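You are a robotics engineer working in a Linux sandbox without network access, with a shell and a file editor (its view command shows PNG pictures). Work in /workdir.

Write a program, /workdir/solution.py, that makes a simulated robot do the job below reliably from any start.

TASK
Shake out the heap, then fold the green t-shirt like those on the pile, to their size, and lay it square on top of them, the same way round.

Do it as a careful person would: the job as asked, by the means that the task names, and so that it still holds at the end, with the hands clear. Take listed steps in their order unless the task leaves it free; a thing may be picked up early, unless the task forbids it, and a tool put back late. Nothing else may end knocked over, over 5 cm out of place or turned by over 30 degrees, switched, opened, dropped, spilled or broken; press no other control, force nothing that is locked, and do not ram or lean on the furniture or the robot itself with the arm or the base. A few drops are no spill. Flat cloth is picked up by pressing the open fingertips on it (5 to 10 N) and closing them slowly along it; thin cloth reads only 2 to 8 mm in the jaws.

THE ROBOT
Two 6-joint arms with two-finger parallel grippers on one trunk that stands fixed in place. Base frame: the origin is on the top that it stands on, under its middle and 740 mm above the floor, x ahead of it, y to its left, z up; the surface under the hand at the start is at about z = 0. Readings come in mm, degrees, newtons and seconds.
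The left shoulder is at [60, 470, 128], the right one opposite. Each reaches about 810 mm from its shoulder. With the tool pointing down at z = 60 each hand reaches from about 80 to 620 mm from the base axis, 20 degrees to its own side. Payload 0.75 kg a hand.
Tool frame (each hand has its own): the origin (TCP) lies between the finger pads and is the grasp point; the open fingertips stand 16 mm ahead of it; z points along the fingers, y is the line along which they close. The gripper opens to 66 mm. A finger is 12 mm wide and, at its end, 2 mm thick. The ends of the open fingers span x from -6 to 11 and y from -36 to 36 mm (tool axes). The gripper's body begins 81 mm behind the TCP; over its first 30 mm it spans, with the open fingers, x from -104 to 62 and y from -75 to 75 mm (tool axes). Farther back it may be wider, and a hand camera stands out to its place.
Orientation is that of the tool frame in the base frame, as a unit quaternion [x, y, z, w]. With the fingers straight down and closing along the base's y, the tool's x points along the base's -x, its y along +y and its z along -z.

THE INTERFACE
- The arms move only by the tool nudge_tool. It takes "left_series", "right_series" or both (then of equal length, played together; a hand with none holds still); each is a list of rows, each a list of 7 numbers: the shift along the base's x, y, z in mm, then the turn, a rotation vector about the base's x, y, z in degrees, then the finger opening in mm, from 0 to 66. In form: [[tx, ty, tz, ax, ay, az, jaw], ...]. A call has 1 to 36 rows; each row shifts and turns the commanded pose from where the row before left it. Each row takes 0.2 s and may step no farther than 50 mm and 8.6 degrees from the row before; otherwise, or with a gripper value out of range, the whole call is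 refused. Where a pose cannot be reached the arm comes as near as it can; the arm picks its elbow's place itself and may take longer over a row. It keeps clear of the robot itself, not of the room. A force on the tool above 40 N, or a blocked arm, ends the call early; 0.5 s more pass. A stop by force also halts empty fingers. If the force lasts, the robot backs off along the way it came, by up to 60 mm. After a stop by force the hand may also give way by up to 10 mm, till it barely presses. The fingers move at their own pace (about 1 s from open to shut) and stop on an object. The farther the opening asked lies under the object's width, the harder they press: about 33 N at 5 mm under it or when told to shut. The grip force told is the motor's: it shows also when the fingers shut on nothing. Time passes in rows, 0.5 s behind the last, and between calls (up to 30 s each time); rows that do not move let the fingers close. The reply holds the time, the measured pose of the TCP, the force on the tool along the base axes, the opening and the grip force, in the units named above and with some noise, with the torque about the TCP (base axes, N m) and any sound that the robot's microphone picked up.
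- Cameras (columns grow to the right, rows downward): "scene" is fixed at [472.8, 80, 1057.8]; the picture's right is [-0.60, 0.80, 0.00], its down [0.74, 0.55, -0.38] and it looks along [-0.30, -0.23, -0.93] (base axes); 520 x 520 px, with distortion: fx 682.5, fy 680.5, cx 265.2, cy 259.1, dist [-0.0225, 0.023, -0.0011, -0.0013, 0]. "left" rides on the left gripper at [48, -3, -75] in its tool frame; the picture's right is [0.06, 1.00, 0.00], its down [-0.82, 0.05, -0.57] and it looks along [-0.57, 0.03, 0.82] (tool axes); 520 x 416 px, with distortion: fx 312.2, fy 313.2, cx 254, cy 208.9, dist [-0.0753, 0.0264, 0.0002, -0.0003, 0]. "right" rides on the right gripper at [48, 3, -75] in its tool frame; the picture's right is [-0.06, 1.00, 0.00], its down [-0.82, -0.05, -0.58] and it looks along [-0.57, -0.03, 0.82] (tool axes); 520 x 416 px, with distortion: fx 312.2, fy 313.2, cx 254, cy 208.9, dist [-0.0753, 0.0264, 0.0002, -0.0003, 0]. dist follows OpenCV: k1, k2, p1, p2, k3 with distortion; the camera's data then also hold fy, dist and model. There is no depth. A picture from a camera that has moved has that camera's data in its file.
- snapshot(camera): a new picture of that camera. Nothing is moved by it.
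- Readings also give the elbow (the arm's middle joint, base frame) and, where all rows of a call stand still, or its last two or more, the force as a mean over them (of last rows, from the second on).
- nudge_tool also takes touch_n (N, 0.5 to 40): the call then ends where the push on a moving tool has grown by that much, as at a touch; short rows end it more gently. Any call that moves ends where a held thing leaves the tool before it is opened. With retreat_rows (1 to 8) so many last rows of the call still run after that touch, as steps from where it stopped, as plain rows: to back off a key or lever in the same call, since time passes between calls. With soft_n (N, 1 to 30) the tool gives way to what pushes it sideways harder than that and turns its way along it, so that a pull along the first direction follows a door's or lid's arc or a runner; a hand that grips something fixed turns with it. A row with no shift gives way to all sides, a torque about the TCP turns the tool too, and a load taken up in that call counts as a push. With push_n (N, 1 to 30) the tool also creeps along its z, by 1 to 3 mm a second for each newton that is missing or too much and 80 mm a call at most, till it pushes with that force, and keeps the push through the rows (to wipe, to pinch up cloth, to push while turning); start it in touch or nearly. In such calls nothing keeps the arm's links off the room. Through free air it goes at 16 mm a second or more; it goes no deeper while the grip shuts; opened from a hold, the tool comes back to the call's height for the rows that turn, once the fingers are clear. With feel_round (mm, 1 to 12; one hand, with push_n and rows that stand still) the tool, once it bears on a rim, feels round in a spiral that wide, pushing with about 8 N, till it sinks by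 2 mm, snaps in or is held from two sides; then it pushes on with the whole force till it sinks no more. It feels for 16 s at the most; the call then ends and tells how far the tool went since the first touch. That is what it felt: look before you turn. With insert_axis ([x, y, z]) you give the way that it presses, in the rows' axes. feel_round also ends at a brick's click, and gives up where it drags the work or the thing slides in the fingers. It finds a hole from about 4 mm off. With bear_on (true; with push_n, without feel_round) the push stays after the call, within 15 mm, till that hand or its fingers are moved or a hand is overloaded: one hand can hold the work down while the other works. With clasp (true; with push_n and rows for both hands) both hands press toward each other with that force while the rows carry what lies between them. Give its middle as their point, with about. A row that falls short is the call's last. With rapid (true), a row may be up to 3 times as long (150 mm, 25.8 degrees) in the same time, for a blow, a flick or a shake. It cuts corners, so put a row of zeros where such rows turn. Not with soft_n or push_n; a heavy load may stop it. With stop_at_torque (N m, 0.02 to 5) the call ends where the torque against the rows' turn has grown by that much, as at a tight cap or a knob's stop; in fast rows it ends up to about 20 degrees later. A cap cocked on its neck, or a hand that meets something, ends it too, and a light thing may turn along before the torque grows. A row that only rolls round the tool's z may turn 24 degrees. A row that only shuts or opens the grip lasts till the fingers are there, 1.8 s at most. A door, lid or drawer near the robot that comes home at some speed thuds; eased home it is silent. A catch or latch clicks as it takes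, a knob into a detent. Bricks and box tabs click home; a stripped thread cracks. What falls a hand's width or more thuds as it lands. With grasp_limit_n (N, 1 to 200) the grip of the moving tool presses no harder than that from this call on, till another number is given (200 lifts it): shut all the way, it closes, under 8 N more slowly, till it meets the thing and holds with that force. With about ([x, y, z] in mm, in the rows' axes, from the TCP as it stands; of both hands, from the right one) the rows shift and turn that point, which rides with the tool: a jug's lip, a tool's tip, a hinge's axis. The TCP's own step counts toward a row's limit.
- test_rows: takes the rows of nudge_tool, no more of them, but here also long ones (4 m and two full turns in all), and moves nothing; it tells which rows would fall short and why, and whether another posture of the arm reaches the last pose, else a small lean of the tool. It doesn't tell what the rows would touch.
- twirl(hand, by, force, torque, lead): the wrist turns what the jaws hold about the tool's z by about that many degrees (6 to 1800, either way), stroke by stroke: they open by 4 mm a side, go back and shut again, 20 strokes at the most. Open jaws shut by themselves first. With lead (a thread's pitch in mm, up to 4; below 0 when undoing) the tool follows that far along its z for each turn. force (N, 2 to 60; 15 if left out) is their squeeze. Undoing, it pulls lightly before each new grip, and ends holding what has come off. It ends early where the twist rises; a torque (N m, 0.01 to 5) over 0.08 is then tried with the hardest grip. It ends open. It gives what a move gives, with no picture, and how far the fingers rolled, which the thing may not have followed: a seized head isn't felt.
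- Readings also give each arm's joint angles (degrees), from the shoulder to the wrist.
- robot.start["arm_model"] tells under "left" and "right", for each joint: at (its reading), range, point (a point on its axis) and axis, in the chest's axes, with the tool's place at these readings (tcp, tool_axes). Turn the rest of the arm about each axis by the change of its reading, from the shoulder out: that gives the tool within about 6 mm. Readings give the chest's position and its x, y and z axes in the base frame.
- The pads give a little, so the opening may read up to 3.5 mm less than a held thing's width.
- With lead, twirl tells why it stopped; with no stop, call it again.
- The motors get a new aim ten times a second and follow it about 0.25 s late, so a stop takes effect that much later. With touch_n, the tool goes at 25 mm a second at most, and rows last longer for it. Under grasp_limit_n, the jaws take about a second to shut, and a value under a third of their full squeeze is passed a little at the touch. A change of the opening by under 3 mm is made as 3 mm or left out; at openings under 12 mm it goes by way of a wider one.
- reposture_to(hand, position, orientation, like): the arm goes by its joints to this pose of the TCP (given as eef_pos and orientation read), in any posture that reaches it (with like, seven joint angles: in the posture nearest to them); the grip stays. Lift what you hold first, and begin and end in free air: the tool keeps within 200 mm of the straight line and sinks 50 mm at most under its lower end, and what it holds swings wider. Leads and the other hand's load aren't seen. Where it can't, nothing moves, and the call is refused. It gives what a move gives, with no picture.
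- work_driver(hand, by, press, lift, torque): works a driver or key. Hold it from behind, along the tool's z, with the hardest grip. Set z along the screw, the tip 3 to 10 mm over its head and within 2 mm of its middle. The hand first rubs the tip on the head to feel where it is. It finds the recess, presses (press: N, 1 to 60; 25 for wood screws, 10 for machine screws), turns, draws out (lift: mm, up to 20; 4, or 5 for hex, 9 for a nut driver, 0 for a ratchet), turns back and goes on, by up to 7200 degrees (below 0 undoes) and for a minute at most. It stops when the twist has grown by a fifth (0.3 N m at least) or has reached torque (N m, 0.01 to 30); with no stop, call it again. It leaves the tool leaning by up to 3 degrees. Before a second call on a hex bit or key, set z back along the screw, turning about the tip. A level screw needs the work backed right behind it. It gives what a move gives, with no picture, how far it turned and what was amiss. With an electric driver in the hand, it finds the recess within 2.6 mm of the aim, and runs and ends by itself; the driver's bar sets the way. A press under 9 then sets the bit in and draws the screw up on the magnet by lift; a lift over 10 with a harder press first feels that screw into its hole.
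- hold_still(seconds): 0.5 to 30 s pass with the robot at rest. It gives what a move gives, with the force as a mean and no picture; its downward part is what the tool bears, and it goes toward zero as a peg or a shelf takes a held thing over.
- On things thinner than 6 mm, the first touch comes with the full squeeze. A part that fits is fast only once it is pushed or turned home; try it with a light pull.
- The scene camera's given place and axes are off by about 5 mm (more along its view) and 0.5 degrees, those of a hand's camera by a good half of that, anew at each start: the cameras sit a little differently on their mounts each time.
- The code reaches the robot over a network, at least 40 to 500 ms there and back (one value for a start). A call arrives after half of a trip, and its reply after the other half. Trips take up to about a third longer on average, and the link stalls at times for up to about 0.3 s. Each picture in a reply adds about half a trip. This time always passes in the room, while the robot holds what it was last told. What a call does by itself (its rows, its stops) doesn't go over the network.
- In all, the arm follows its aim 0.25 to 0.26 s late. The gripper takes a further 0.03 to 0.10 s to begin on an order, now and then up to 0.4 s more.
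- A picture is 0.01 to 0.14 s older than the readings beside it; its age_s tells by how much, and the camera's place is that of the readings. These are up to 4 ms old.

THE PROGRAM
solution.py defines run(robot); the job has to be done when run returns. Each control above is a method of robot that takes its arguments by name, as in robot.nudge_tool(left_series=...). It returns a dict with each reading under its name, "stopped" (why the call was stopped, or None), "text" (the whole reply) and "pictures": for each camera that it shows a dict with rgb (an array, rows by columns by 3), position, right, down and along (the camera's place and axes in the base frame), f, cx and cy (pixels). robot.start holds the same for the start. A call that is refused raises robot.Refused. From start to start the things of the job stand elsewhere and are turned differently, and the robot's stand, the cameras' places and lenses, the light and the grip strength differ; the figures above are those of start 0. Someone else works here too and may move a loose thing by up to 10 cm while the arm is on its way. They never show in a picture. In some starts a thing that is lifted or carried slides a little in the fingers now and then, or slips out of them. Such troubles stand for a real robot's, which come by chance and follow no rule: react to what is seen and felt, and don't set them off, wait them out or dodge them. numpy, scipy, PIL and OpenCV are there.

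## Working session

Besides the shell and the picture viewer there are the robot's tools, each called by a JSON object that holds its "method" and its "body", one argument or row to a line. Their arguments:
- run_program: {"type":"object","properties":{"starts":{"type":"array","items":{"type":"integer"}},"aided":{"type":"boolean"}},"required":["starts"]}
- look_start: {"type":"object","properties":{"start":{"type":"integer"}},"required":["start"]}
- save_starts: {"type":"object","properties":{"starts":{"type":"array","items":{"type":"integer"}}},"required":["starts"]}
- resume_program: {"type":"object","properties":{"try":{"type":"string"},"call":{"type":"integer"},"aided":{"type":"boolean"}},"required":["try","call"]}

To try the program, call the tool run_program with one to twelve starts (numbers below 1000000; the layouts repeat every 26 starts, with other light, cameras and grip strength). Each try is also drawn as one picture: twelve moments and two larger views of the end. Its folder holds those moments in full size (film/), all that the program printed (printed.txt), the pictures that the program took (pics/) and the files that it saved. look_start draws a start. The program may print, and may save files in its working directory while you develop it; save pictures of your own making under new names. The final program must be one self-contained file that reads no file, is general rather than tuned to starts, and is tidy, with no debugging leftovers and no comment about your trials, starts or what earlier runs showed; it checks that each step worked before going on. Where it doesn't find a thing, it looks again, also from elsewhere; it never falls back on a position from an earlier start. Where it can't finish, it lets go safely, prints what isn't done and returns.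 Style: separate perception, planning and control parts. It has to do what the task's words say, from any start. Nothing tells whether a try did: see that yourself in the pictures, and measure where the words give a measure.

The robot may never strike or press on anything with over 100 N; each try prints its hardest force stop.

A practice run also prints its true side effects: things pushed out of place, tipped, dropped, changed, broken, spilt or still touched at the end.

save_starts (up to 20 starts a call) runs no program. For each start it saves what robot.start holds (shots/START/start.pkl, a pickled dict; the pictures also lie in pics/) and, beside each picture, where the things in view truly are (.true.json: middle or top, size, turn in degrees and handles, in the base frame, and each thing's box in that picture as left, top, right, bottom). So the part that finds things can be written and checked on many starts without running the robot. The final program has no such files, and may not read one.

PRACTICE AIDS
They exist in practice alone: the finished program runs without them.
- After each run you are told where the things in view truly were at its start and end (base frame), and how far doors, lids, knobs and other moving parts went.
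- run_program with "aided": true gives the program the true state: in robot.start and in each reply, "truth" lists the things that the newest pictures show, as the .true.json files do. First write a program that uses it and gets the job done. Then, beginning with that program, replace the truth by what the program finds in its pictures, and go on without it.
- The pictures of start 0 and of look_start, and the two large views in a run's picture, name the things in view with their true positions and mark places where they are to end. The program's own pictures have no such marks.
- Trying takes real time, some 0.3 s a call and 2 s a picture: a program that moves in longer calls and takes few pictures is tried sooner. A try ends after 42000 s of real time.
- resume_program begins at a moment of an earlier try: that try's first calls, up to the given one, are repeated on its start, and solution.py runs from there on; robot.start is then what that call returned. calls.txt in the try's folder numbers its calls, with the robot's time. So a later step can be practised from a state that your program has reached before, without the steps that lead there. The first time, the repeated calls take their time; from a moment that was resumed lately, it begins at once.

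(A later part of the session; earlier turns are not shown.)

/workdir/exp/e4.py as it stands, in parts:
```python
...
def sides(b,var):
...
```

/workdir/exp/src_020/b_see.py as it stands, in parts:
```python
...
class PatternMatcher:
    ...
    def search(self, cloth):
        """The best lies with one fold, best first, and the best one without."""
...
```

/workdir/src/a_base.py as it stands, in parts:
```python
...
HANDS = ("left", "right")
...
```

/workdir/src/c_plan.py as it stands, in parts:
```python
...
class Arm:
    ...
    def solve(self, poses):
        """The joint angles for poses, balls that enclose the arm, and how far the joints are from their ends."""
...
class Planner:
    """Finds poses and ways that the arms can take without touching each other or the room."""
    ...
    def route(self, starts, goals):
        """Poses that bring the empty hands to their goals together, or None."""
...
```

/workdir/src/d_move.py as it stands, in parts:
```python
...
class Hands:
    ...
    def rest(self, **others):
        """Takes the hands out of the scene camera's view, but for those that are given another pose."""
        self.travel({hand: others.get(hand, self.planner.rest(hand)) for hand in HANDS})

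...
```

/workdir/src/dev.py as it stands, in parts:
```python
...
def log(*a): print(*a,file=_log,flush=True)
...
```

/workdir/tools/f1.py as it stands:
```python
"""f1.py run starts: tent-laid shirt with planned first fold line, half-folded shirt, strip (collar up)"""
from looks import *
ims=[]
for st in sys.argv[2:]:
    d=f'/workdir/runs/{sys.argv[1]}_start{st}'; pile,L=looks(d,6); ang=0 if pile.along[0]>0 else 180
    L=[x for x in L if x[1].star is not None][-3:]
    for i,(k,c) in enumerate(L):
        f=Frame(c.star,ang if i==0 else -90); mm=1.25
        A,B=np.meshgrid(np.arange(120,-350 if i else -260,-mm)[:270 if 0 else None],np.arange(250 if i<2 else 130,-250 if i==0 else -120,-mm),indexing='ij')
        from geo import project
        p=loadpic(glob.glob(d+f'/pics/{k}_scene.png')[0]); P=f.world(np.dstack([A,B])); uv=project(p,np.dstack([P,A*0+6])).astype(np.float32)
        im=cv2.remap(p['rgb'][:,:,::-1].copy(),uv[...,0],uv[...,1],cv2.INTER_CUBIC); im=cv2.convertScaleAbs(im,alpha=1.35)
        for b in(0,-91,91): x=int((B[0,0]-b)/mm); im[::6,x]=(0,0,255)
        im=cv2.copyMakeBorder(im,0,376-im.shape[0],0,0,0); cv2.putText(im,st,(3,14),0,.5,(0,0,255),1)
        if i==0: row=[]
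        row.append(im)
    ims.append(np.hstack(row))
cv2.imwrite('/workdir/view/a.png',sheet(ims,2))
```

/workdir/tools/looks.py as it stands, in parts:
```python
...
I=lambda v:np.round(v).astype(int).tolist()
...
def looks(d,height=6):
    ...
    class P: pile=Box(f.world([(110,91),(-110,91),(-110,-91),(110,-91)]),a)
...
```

View /workdir/runs/021_start19/film.png

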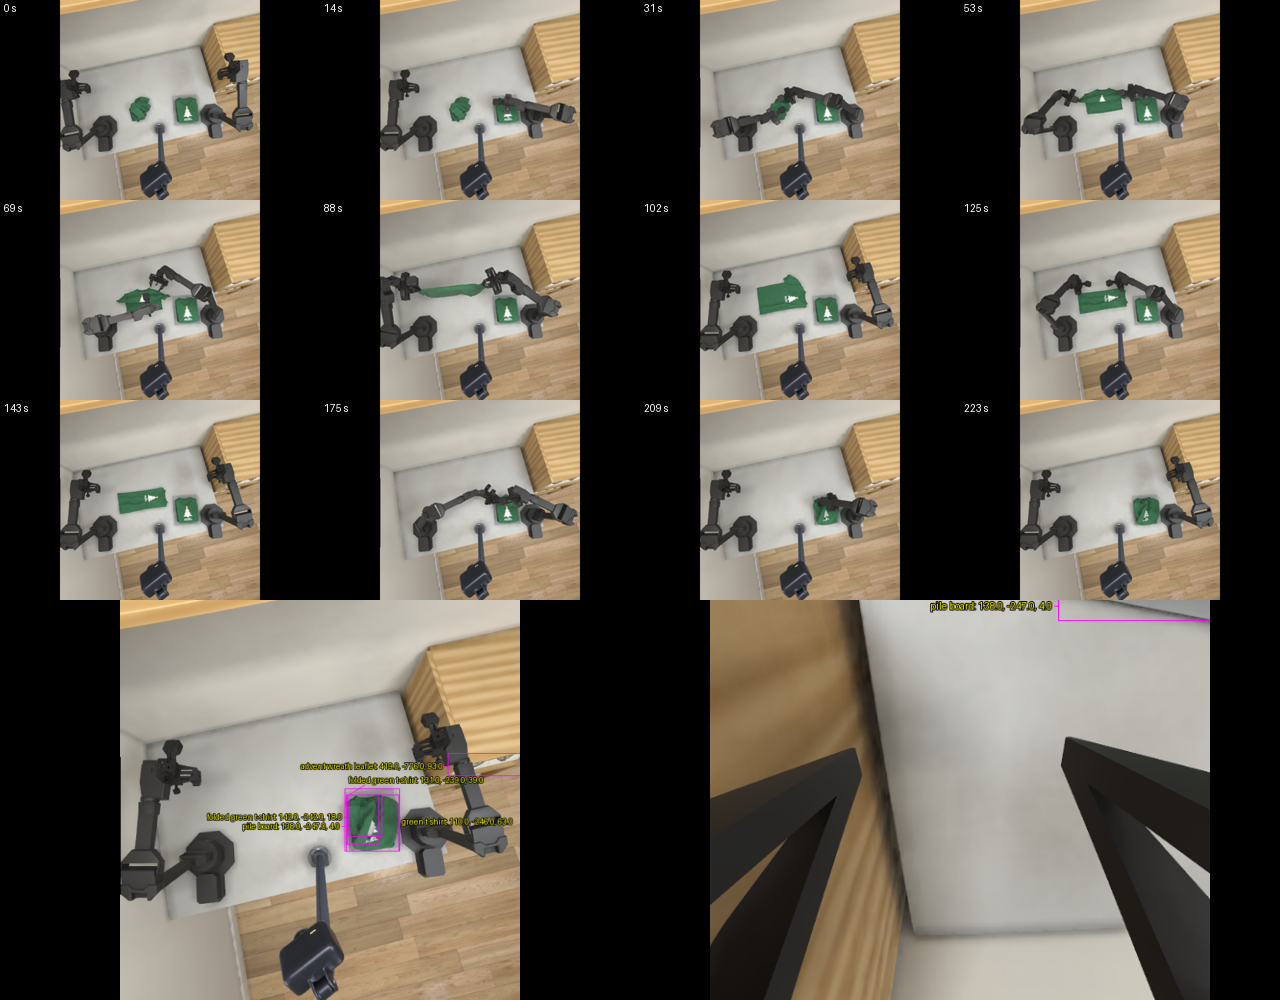

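```bash
cd /workdir/tools && export OMP_NUM_THREADS=1 && cat looks.py && python - <<'E'
import glob,re,numpy as np
for d in sorted(glob.glob('/workdir/runs/021_*'),key=lambda d:int(re.search(r'start(\d+)',d)[1])):
    t=open(d+'/log.txt').read()
    m1=re.search(r'STEP fold_second_side\nLOOK.*star (\[.*?\]).*\n.*own (\[.*\]) neck (\[.*?\]) open.*corners (\[.*\]) sides',t)
    m=re.search(r'star (\[.*?\]).*\n.*own (\[.*\]) neck (\[.*?\]) open.*corners (\[.*\]) sides.*\nCROSS(.*)',t)
    if not m: continue
    for q in (m1,m):
        K=np.array(eval(q[4])); n=np.array(eval(q[3])); K=K[np.argsort(K[:,1])]; sh=np.sort(K[:2,0]); hm=np.sort(K[2:,0]); own=np.array(eval(q[2]))
        print(d.split('start')[1],'shoulders rel neck',sh-n[0],'hem rel neck',hm-n[0],'hem own',own[:2,0]-n[0],'star-neck',np.array(eval(q[1]))-n[:2], q[5] if q is m else '')
E
python f1.py 021 3 6 16 41
```

```text
"""helper: the shirts seen at each LOOK of a run's tries (scene picture only)"""
import sys,glob,re,pickle,json
from geo import loadpic,sheet
exec(''.join(open(f).read() for f in sorted(glob.glob('/workdir/src/?_*.py'))))
I=lambda v:np.round(v).astype(int).tolist()
def tries(run): return sorted(glob.glob(f'/workdir/runs/{run}_*'),key=lambda d:int(re.search(r'start(\d+)',d)[1]))
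def looks(d,height=6):
    t=open(d+'/log.txt').read(); x,y,a=map(float,re.search(r'PILE close \[(-?\d+), (-?\d+)\] (-?[\d.]+)',t).groups())
    f=Frame((x,y),a)
    class P: pile=Box(f.world([(110,91),(-110,91),(-110,-91),(110,-91)]),a)
    eyes=Eyes(None,P); out=[]; prev=None
    for p in sorted(glob.glob(d+'/pics/*scene.png'))[2:]:
        v=eyes.table_view(Camera(loadpic(p),False),height); r=regions(v.green,9000)
        if r and (prev is None or area(prev^r[0])>2500): out.append((p[-13:-10],Cloth(v,r[0]))); prev=r[0]
    return P.pile,out
0 shoulders rel neck [-83 245] hem rel neck [-79 169] hem own [169 -17] star-neck [-3 56] 
0 shoulders rel neck [-86  80] hem rel neck [-89 109] hem own [ 59 -35] star-neck [-9 58]  [221, -95] 88.9 [44, -54] box [436, 193] star [-155, 2]
1 shoulders rel neck [-80 215] hem rel neck [-91 162] hem own [162 -57] star-neck [-5 75] 
1 shoulders rel neck [-77  98] hem rel neck [-102  104] hem own [ 52 -59] star-neck [-7 77]  [259, 156] 91.7 [44, -55] box [427, 197] star [-153, 4]
3 shoulders rel neck [-86 249] hem rel neck [-88 172] hem own [172 -42] star-neck [ 8 67] 
3 shoulders rel neck [-98  95] hem rel neck [-97 110] hem own [ 65 -55] star-neck [ 4 66]  [227, -87] 89.3 [59, -51] box [432, 204] star [-154, -6]
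6 shoulders rel neck [-88 250] hem rel neck [-73 206] hem own [206 -61] star-neck [22 66] 
6 shoulders rel neck [-93  72] hem rel neck [-78 142] hem own [ 94 -78] star-neck [23 64]  [238, -117] 83.2 [45, -50] box [431, 214] star [-151, -28]
8 shoulders rel neck [-91 161] hem rel neck [-108  152] hem own [152 -63] star-neck [ 7 71] 
8 shoulders rel neck [-95  85] hem rel neck [-109   85] hem own [ 28 -63] star-neck [ 7 72]  [263, 153] 90.6 [59, -52] box [439, 198] star [-147, -16]
16 shoulders rel neck [-91 241] hem rel neck [-89 178] hem own [178 -48] star-neck [22 64] 
16 shoulders rel neck [-103   88] hem rel neck [-97 116] hem own [ 65 -62] star-neck [19 61]  [237, -96] 87.1 [57, -52] box [433, 210] star [-151, -16]
19 shoulders rel neck [-83 192] hem rel neck [-108  140] hem own [140 -46] star-neck [16 79] 
19 shoulders rel neck [-90  86] hem rel neck [-111   78] hem own [ 15 -57] star-neck [11 83]  [272, 154] 93.0 [44, -38] box [434, 187] star [-152, -5]
25 shoulders rel neck [-99 240] hem rel neck [-98 152] hem own [152 -65] star-neck [ 6 61] 
25 shoulders rel neck [-102   88] hem rel neck [-108   77] hem own [ 18 -80] star-neck [ 5 62]  [219, -113] 91.8 [58, -38] box [434, 192] star [-148, -15]
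41 shoulders rel neck [-90 196] hem rel neck [-112  138] hem own [138 -90] star-neck [ 5 67] 
41 shoulders rel neck [-95  88] hem rel neck [-121   81] hem own [  33 -104] star-neck [ 3 69]  [259, 124] 91.9 [65, -60] box [436, 205] star [-146, -11]
```

View /workdir/view/a.png

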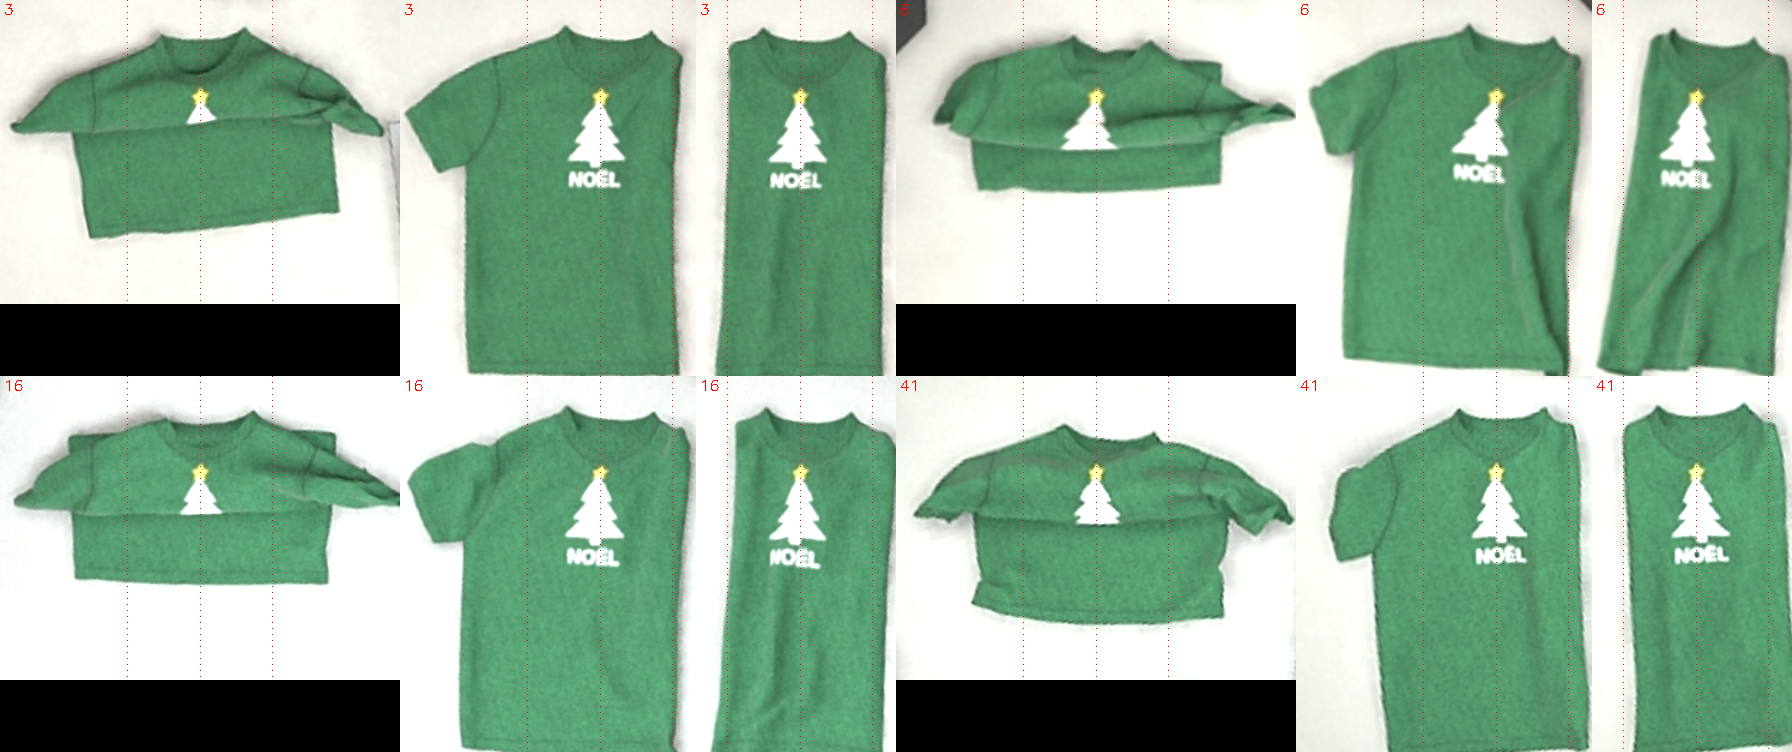

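```bash
cd /workdir && grep -n -B6 -A12 -m1 "at its end" runs/021_start10/log.txt | cut -c1-260; grep -c . runs/021_start10/calls.txt; sed -n 38,48p runs/021_start10/calls.txt | cut -c1-250; python - <<'E'
import pickle
s=pickle.load(open('/workdir/shots/10/start.pkl','rb'))
m=s['arm_model']['left']; print({k:m[k] for k in ('at','range')}); print([k for k in s])
E
```

```text
29-  shut #31 t64.3 w1050 | r [171,5,3] c[170,3,10,0,0,11] F[-1,2,9] w3.7 | l [297,2,7] c[299,7,8,16,0,-44] F[6,-6,10] w3.0
30-carry #32 t68.1 w1180 | r [288,-268,388] c[285,-273,396,90,0,22] F[0,1,-4] w3.5 | l [288,90,386] c[285,97,400,75,-12,-44] F[5,-5,5] w2.8
31-shake #33 t69.6 w1228 | l [284,96,389] c[285,97,400,75,-12,-44] F[-5,4,-6] w2.8 | r [285,-271,391] c[285,-273,396,90,0,22] F[-3,-2,-7] w3.5
32-carry #34 t75.1 w1404 | r [146,-272,15] c[145,-273,13,90,24,22] F[1,1,2] w3.5 | l [144,96,12] c[145,97,17,90,-36,-33] F[0,0,2] w2.8
33-let_go #36 t77.8 w1470 | r [117,-289,83] c[122,-287,86,90,36,22] F[-2,0,-4] w15.4 | l [126,115,78] c[124,112,90,90,-48,-33] F[1,0,-3] w14.7
34-STEP fold_second_side
35:     ! left hand out of reach, approached as far as the arm can: row 36 (row 36: joint 4, 6 at its end (1 is at the shoulder); short by 5.0 mm and 5.0 degrees)
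36-     ! left hand out of reach, approached as far as the arm can: row 1 (row 1: joint 4, 6 at its end (1 is at the shoulder); short by 10.0 mm and 7.0 degrees)
37-     ! left hand out of reach, approached as far as the arm can: row 1 (row 1: joint 4, 6 at its end (1 is at the shoulder); short by 10.0 mm and 7.0 degrees)
38-     ! left hand out of reach, approached as far as the arm can: row 1 (row 1: joint 4, 6 at its end (1 is at the shoulder); short by 9.0 mm and 7.0 degrees)
39-     ! left hand out of reach, approached as far as the arm can: row 1 (row 1: joint 4, 6 at its end (1 is at the shoulder); short by 8.0 mm and 6.0 degrees)
40-     ! left hand out of reach, approached as far as the arm can: row 1 (row 1: joint 4, 6 at its end (1 is at the shoulder); short by 8.0 mm and 6.0 degrees)
41-     ! left hand out of reach, approached as far as the arm can: row 1 (row 1: joint 4, 6 at its end (1 is at the shoulder); short by 8.0 mm and 6.0 degrees)
42-     ! left hand out of reach, approached as far as the arm can: row 1 (row 1: joint 4, 6 at its end (1 is at the shoulder); short by 7.0 mm and 6.0 degrees)
43-SETBACK in travel : a pose was out of reach
44-STEP recover
45-     ! left hand out of reach, approached as far as the arm can: row 1 (row 1: joint 4, 6 at its end (1 is at the shoulder); short by 7.0 mm and 6.0 degrees)
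46-     ! left hand out of reach, approached as far as the arm can: row 1 (row 1: joint 4, 6 at its end (1 is at the shoulder); short by 6.0 mm and 6.0 degrees)
47-     ! left hand out of reach, approached as far as the arm can: row 1 (row 1: joint 4, 6 at its end (1 is at the shoulder); short by 6.0 mm and 6.0 degrees)
77
38 86.6 s nudge_tool
39 87.5 s nudge_tool
40 88.2 s nudge_tool
41 89.0 s nudge_tool
42 89.8 s nudge_tool
43 90.7 s nudge_tool
44 91.6 s nudge_tool
45 92.4 s nudge_tool
46 93.2 s nudge_tool
47 94.0 s nudge_tool
48 94.8 s nudge_tool
{'at': [0.23, -3.76, 0.0, 99.46, -0.09, 85.49, 0.02], 'range': [[-175.0, 175.0], [-104.0, 70.0], [0.0, 0.0], [2.0, 178.0], [-175.0, 175.0], [-105.0, 126.0], [-175.0, 175.0]]}
['stopped', 'text', 'clock', 'left_eef_pos', 'left_orientation', 'left_ft_force', 'left_ft_torque', 'left_grip_width', 'left_finger_force', 'left_joint angles', 'left_elbow', 'right_eef_pos', 'right_orientation', 'right_ft_force', 'right_ft_torque', 'right_grip_width', 'right_finger_force', 'right_joint angles', 'right_elbow', 'chest position', 'chest axes', 'pictures', 'arm_model']
```

```bash
cd /workdir && cat tools/fake.py; grep -n "" runs/021_start16/calls.txt | sed -n 60,90p | cut -c1-150; grep -E "PILE|LOOK|offset|STEP" runs/021_start16/log.txt | cut -c1-150
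```

```text
"""fake.py starts...: kinematic stand-in with drawn pictures and an ideal cloth, to catch errors before a real try"""
import sys,json,pickle,numpy as np,os,time,cv2
from scipy.spatial.transform import Rotation as Rot
from geo import project
class Fake:
    class Refused(Exception): pass
    def __init__(s,st,G):
        s.G=G; s.start=pickle.load(open(f'/workdir/shots/{st}/start.pkl','rb')); T={}; s.rng=np.random.default_rng(st+int(os.environ.get('SEED',0))*1000)
        for k in range(st%26,46,26):
          for c in ['scene','left','right']:
            for t in json.load(open(f'/workdir/shots/{k}/pics/000_{c}.true.json'))['things']:
                key=t['name']+('top' if t['name'].startswith('folded') and t['centre'][2]>30 else '')
                if k==st or key not in T: T[key]=t
        s.T=T; s.start['truth']=list(T.values()); s.l=dict(s.start); s.l['text']='clock: 0'; s.mount={}
        for h in('left','right'):
            R=Rot.from_quat(s.l[h+'_orientation']).as_matrix(); p=s.start['pictures'][h]
            s.mount[h]=((np.array(p['position'])-s.l[h+'_eef_pos'])@R,np.array([p[k] for k in('right','down','along')])@R)
        t=T['green t-shirt']; a,b=np.array(t['own_corners'])[2:,:2]; F=G['Frame']((a+b)/2,G['heading'](a-b))
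        s.polys=[F.world([(125,0),(60,40),(30,75),(-30,75),(-60,40),(-125,0),(-60,-40),(0,-60),(60,-40)])]; s.marks=[]; s.z=3
        p=T['folded green t-shirttop']; s.pile=G['Frame'](p['centre'][:2],p['yaw']+90); s.B=p['centre'][1]<0; s.shakes=0; s.worst=99; s.gap=99; s.sides=0
        for n in [n for n in G if n.startswith('plan_') and n!='plan_lay_down']:
            def g(*a,_f=G[n],_n=n,**k): s.op=(_n,a); return _f(*a,**k)
            G[n]=g
        J=G['Job'].__init__
        def init(j,r): J(j,r); s.job=j
        G['Job'].__init__=init
    def apply(s):
        n,a=s.op; G=s.G; s.marks=[]; N=lambda *v: s.rng.normal(size=len(v))*v*float(os.environ.get('NOISE',1))
        F=G['Frame']; sym=lambda h:h+[(x,-y) for x,y in h[::-1]]
        def marks(f): s.marks=[(f.world([(255,32),(338,0),(255,-32)]),(250,250,250)),(f.world([(338,7),(338,-7),(352,-7),(352,7.)]),(240,215,40))]
        if n=='plan_hang' and a[2].shakes==2:
            g=a[1]; f=F(g.world((-335,0))+N(6,8),g.angle+N(2)[0]); s.polys=[f.world(sym([(170,153),(280,160),(295,190),(325,235),(388,125),(410,80),(430,55),(419,25)]))]; marks(f); s.f=f
        elif n=='plan_hang' and a[0][0].thinnest:
            g=a[1]; f=F(g.origin,-90+N(2)[0]); s.f=f=F(f.world((-200,92))+N(4,4),f.angle); s.polys=[f.world([(0,153),(260,160),(257,188),(317,235),(388,125),(410,80),(430,55),(419,0),(430,-55),(403,-93),(0,-93)])]; marks(f)
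        elif n=='plan_hang':
            g=a[1]; T=lambda P:g.world([(-y,x-252) for x,y in P]); s.polys=[T([(0,0),(161,204),(138,219),(138,296),(269,282),(350,270),(435,201),(463,124),(504,0)])]; s.sides+=1
            if s.sides%2==0: q=T([(339,170),(339-63,170-78)]); u=G['unit'](q[0]-q[1]); marks(F(q[0]-345*u,G['heading'](u)))
        elif n=='plan_drag': p=s.job.hands.aim[s.last][:2]; d=s.job.pile_side; s.polys=[p+np.array([(0,-15*d),(60,200*d),(50,330*d),(0,470*d),(-50,300*d)])]
        elif n=='plan_tuck': s.polys=[s.f.world([(0,93),(403,93),(430,55),(419,0),(430,-55),(403,-93),(0,-93)])]; marks(s.f)
        elif n=='plan_stacking': s.polys=[]
    def nudge_tool(s,**k):
        s.l=dict(s.l); B={}; done=False; G=s.G
        for h in('left','right'):
            rows=k.get(h+'_series'); P=[]
            def pose():
                R=Rot.from_quat([s.l[h+'_orientation']]).as_matrix(); return G['poses_of'](s.l[h+'_eef_pos']+16*R[:,:,2],R)[0]
            if rows:
                assert len(rows)<=36; f=3 if k.get('rapid') else 1; n=len(rows)
                for r in rows:
                    assert np.linalg.norm(r[:3])<=50*f and np.linalg.norm(r[3:6])<=8.6*f and 0<=r[6]<=66,r
                    if s.l[h+'_grip_width']==5 and r[6]>5: done=True; s.last=h
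                    s.l[h+'_eef_pos']=list(np.array(s.l[h+'_eef_pos'])+r[:3]); s.l[h+'_orientation']=list((Rot.from_rotvec(r[3:6],degrees=True)*Rot.from_quat(s.l[h+'_orientation'])).as_quat()); s.l[h+'_grip_width']=0 if s.l[h+'_grip_width']==0 and r[6]==0 else max(r[6],5); P.append(pose())
            m,B[h]=s.job.planner.slack(h,P or [pose()])
            if rows and s.l['clock']>0:
                s.worst=min(s.worst,m.min())
                if m.min()<-5: G['log']('FAKE slack',h,m.min().round(),np.round(P[m.argmin()]))
        g=G['gaps'](B['left'],B['right']).min(); s.gap=min(s.gap,g)
        if g<5: G['log']('FAKE gap',g)
        if k.get('rapid'):
            s.shakes+=1
            if s.shakes==int(os.environ.get('SLIP',0)): s.l[os.environ.get('HAND','left')+'_grip_width']=0
        if done: s.apply()
        if hasattr(s,'op') and s.op[0]=='plan_push': s.pile=G['slid'](s.pile,*s.op[1][2:]); s.op=('pushed',)
        s.l['clock']+=.2*n+.5
        return s.l
    def snapshot(s,camera):
        p=dict(s.start['pictures'][camera]); at=s.G['at']
        if camera!='scene':
            R=Rot.from_quat(s.l[camera+'_orientation']).as_matrix(); o,A=s.mount[camera]
            p['position']=s.l[camera+'_eef_pos']+R@o; p['right'],p['down'],p['along']=A@R.T
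        H,W=p['rgb'].shape[:2]; uv=np.stack(np.meshgrid(np.arange(W),np.arange(H)),-1).astype(float)
        n=cv2.undistortPoints(uv.reshape(-1,1,2),np.array([[p['f'],0,p['cx']],[0,p['fy'],p['cy']],[0,0,1]]),np.array(p['dist'],float)).reshape(H,W,2)
        ray=at(n,1.)@np.array([p[k] for k in('right','down','along')]); im=np.full((H,W,3),185,np.uint8); o=np.array(p['position']); g=(50,110,60)
        for z,items in((s.z,[(q,g) for q in s.polys]+s.marks),(50,[(s.pile.world([(-108,88),(86,88),(108,50),(98,0),(108,-50),(86,-88),(-108,-88)]),g),(s.pile.world([(-70,38),(25,0),(-70,-38)]),(250,250,250)),(s.pile.world([(22,7),(36,7),(36,-7),(22,-7)]),(240,215,40))])):
            tex=np.zeros((1400,1400,3),np.uint8)
            for q,c in items: cv2.fillPoly(tex,[np.round(q+700).astype(np.int32)],c)
            w=(o[:2]+ray[...,:2]*((z-o[2])/np.minimum(ray[...,2:],-1e-3))+700).astype(np.float32); L=cv2.remap(tex,w,None,cv2.INTER_NEAREST); m=L.any(-1); im[m]=L[m]
        if camera!='scene': im[s.G['behind_fingers'](n[...,0]*.95,n[...,1]-.02)]=25
        p['rgb']=im; cv2.imwrite(camera+'.png',im[...,::-1])
        return {'pictures':{camera:p}}
if __name__=='__main__':
    for st in sys.argv[1:]:
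        os.makedirs('/tmp/fk/'+st,exist_ok=True); os.chdir('/tmp/fk/'+st)
        G={'__name__':'__main__'}; exec(compile(open('/workdir/solution.py').read(),'/workdir/solution.py','exec'),G)
        t=time.time()
        try: r=Fake(int(st),G)
        except KeyError as e: print(st,'no truth',e); continue
        G['run'](r)
        print(st,'t %.0f cpu %.0f slack %.0f gap %.0f'%(r.l['clock'],time.time()-t,r.worst,r.gap),r.op[0] if hasattr(r,'op') else '',[l.strip()[:90] for l in open('log.txt') if 'SETBACK' in l or 'FAKE' in l][:3],flush=True)
60:60 139.3 s snapshot
61:61 140.7 s nudge_tool
62:62 141.9 s nudge_tool
63:63 143.0 s nudge_tool
64:64 148.7 s nudge_tool
65:65 152.4 s nudge_tool
66:66 153.6 s nudge_tool
67:67 154.7 s nudge_tool
68:68 156.4 s nudge_tool
69:69 160.6 s nudge_tool
70:70 160.8 s snapshot
71:71 165.2 s nudge_tool
72:72 165.4 s snapshot
73:73 167.5 s nudge_tool
74:74 167.7 s snapshot
75:75 173.2 s nudge_tool
76:76 174.5 s nudge_tool
77:77 175.9 s nudge_tool
78:78 176.9 s nudge_tool
79:79 178.1 s nudge_tool
80:80 181.7 s nudge_tool
81:81 183.2 s nudge_tool
82:82 187.9 s nudge_tool
83:83 188.2 s snapshot
84:84 190.4 s nudge_tool
85:85 190.7 s snapshot
86:86 195.4 s nudge_tool
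87:87 195.6 s snapshot
88:88 197.9 s nudge_tool
89:89 198.2 s snapshot
90:90 206.5 s nudge_tool
PILE #4 ([333, 285], -164.5, [217, 182], 'star', [28, 0], 0) true ([322, 291], -165.0)
PILE close [322, 291] -164.5 true ([322, 291], -165.0)
LOOK #8 centre [196, -42] area 27836 print 0 star None diag 241
STEP hang_by_sleeves
  offset #11 [165, 57] [10, -6] exp [0, 0] agree 0.89 [105, -5, 5]
  offset #12 [240, -134] [14, -9] exp [0, 0] agree 0.88 [105, -5, 5]
LOOK #25 centre [249, -96] area 73120 print 2724 star [180, -105] diag 472
STEP hang_by_sleeves
  offset #28 [232, 125] [14, -6] exp [10, -6] agree 1.00 [139, -83, 2]
  offset #29 [224, -308] [10, -8] exp [14, -9] agree 1.00 [139, -83, 2]
LOOK #41 centre [244, -105] area 69000 print 1704 star [207, -109] diag 484
STEP fold_first_side
  offset #44 [172, -5] [15, -14] exp [12, -8] agree 1.00 [135, -95, 5]
  offset #45 [324, -13] [4, -4] exp [12, -6] agree 1.00 [135, -95, 5]
STEP fold_second_side
LOOK #56 centre [274, -105] area 118208 print 4936 star [232, -244] diag 478
  offset #59 [338, 86] [12, -8] exp [10, -6] agree 0.99 [210, -308, 2]
  offset #60 [314, -286] [12, -12] exp [14, -9] agree 1.00 [210, -308, 2]
STEP stack
PILE #70 ([328, 284], -163.4, [221, 181], 'star', [26, 1], 0) true ([322, 291], -165.0)
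PILE close [319, 292] -163.4 true ([322, 291], -165.0)
LOOK #74 centre [237, -98] area 83568 print 4656 star [246, -248] diag 459
STEP push_pile
PILE #85 ([333, 249], -172.9, [220, 181], 'star', [26, 0], 0) true ([327, 258], -174.0)
PILE close [325, 258] -172.9 true ([327, 258], -174.0)
LOOK #89 centre [237, -98] area 83596 print 4648 star [246, -248] diag 459
  offset #92 [155, -93] [20, -6] exp [12, -6] agree 0.99 [227, -309, 2]
  offset #93 [314, -101] [14, -12] exp [12, -12] agree 0.98 [227, -309, 2]
STEP pat
STEP pat
STEP push_pile
```

```bash
cd /workdir/tools && export OMP_NUM_THREADS=1 && python - <<'E'
from looks import *
s=pickle.load(open('/workdir/shots/10/start.pkl','rb')); P=Planner(s)
P.pile=looks('/workdir/runs/021_start10')[0]
A=P.arms['left']
for p in ([299,7,8,16,0,-44],[285,97,400,75,-12,-44],[145,97,17,90,-36,-33],[124,112,90,90,-48,-33]): print(I(A.solve(np.array(p,float))[0]))
r=P.route({'left':np.array([124,112,90,90,-48,-33.]),'right':np.array([122,-287,86,90,36,22.])},{h:P.rest(h) for h in HANDS})
print(np.c_[A.solve(r['left'])[0],r['left']].round()[::3])
E
ls /workdir/runs/021_start10/pics | head -30; sed -n 28,38p /workdir/runs/021_start10/calls.txt; cat /workdir/runs/021_start10/printed.txt | head
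```

```text
[[-48, 56, 50, -39, 95, -60]]
[[-43, -3, 69, -33, 82, -118]]
[[-95, 7, 141, 97, 33, 99]]
[[-106, -3, 140, 80, 50, 118]]
[[-106.   -3.  140.   80.   50.  118.  124.  112.   90.   90.  -48.  -33.]
 [ -96.   -5.  135.   71.   55.  108.  190.  131.  113.  124.  -35.  -45.]
 [ -86.   -6.  130.   61.   59.   97.  244.  163.  131.  152.  -21.  -48.]
 [ -76.   -8.  125.   52.   64.   86.  284.  204.  146.  177.   -7.  -46.]
 [ -66.  -10.  121.   43.   68.   74.  311.  246.  158. -158.    5.  -40.]
 [ -56.  -11.  118.   35.   73.   63.  327.  286.  168. -132.   13.  -31.]
 [ -46.  -13.  115.   27.   77.   51.  335.  324.  178. -106.   16.  -21.]
 [ -36.  -14.  112.   20.   80.   38.  338.  357.  187.  -79.   16.  -12.]
 [ -26.  -15.  110.   13.   84.   26.  337.  388.  197.  -53.   12.   -5.]
 [ -16.  -16.  108.    6.   87.   13.  334.  415.  208.  -29.    6.   -1.]
 [  -6.  -17.  106.    0.   91.   -0.  330.  440.  220.   -6.    0.    0.]]
000_left.json
000_left.png
000_right.json
000_right.png
000_scene.json
000_scene.png
002_scene.json
002_scene.png
004_left.json
004_left.png
007_left.json
007_left.png
010_scene.json
010_scene.png
014_left.json
014_left.png
015_right.json
015_right.png
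031_scene.json
031_scene.png
035_right.json
035_right.png
036_left.json
036_left.png
094_scene.json
094_scene.png
28 56.3 s snapshot
29 57.8 s nudge_tool
30 58.8 s nudge_tool
31 64.3 s nudge_tool
32 68.1 s nudge_tool
33 69.6 s nudge_tool
34 75.1 s nudge_tool
35 76.1 s nudge_tool
36 77.8 s nudge_tool
37 85.8 s nudge_tool
38 86.6 s nudge_tool
Starting over: a pose was out of reach
Starting over: a pose was out of reach
Starting over: a pose was out of reach
Starting over: a pose was out of reach
Not done: the shirt does not lie neatly folded on the pile
Not done: a pose was out of reach
```

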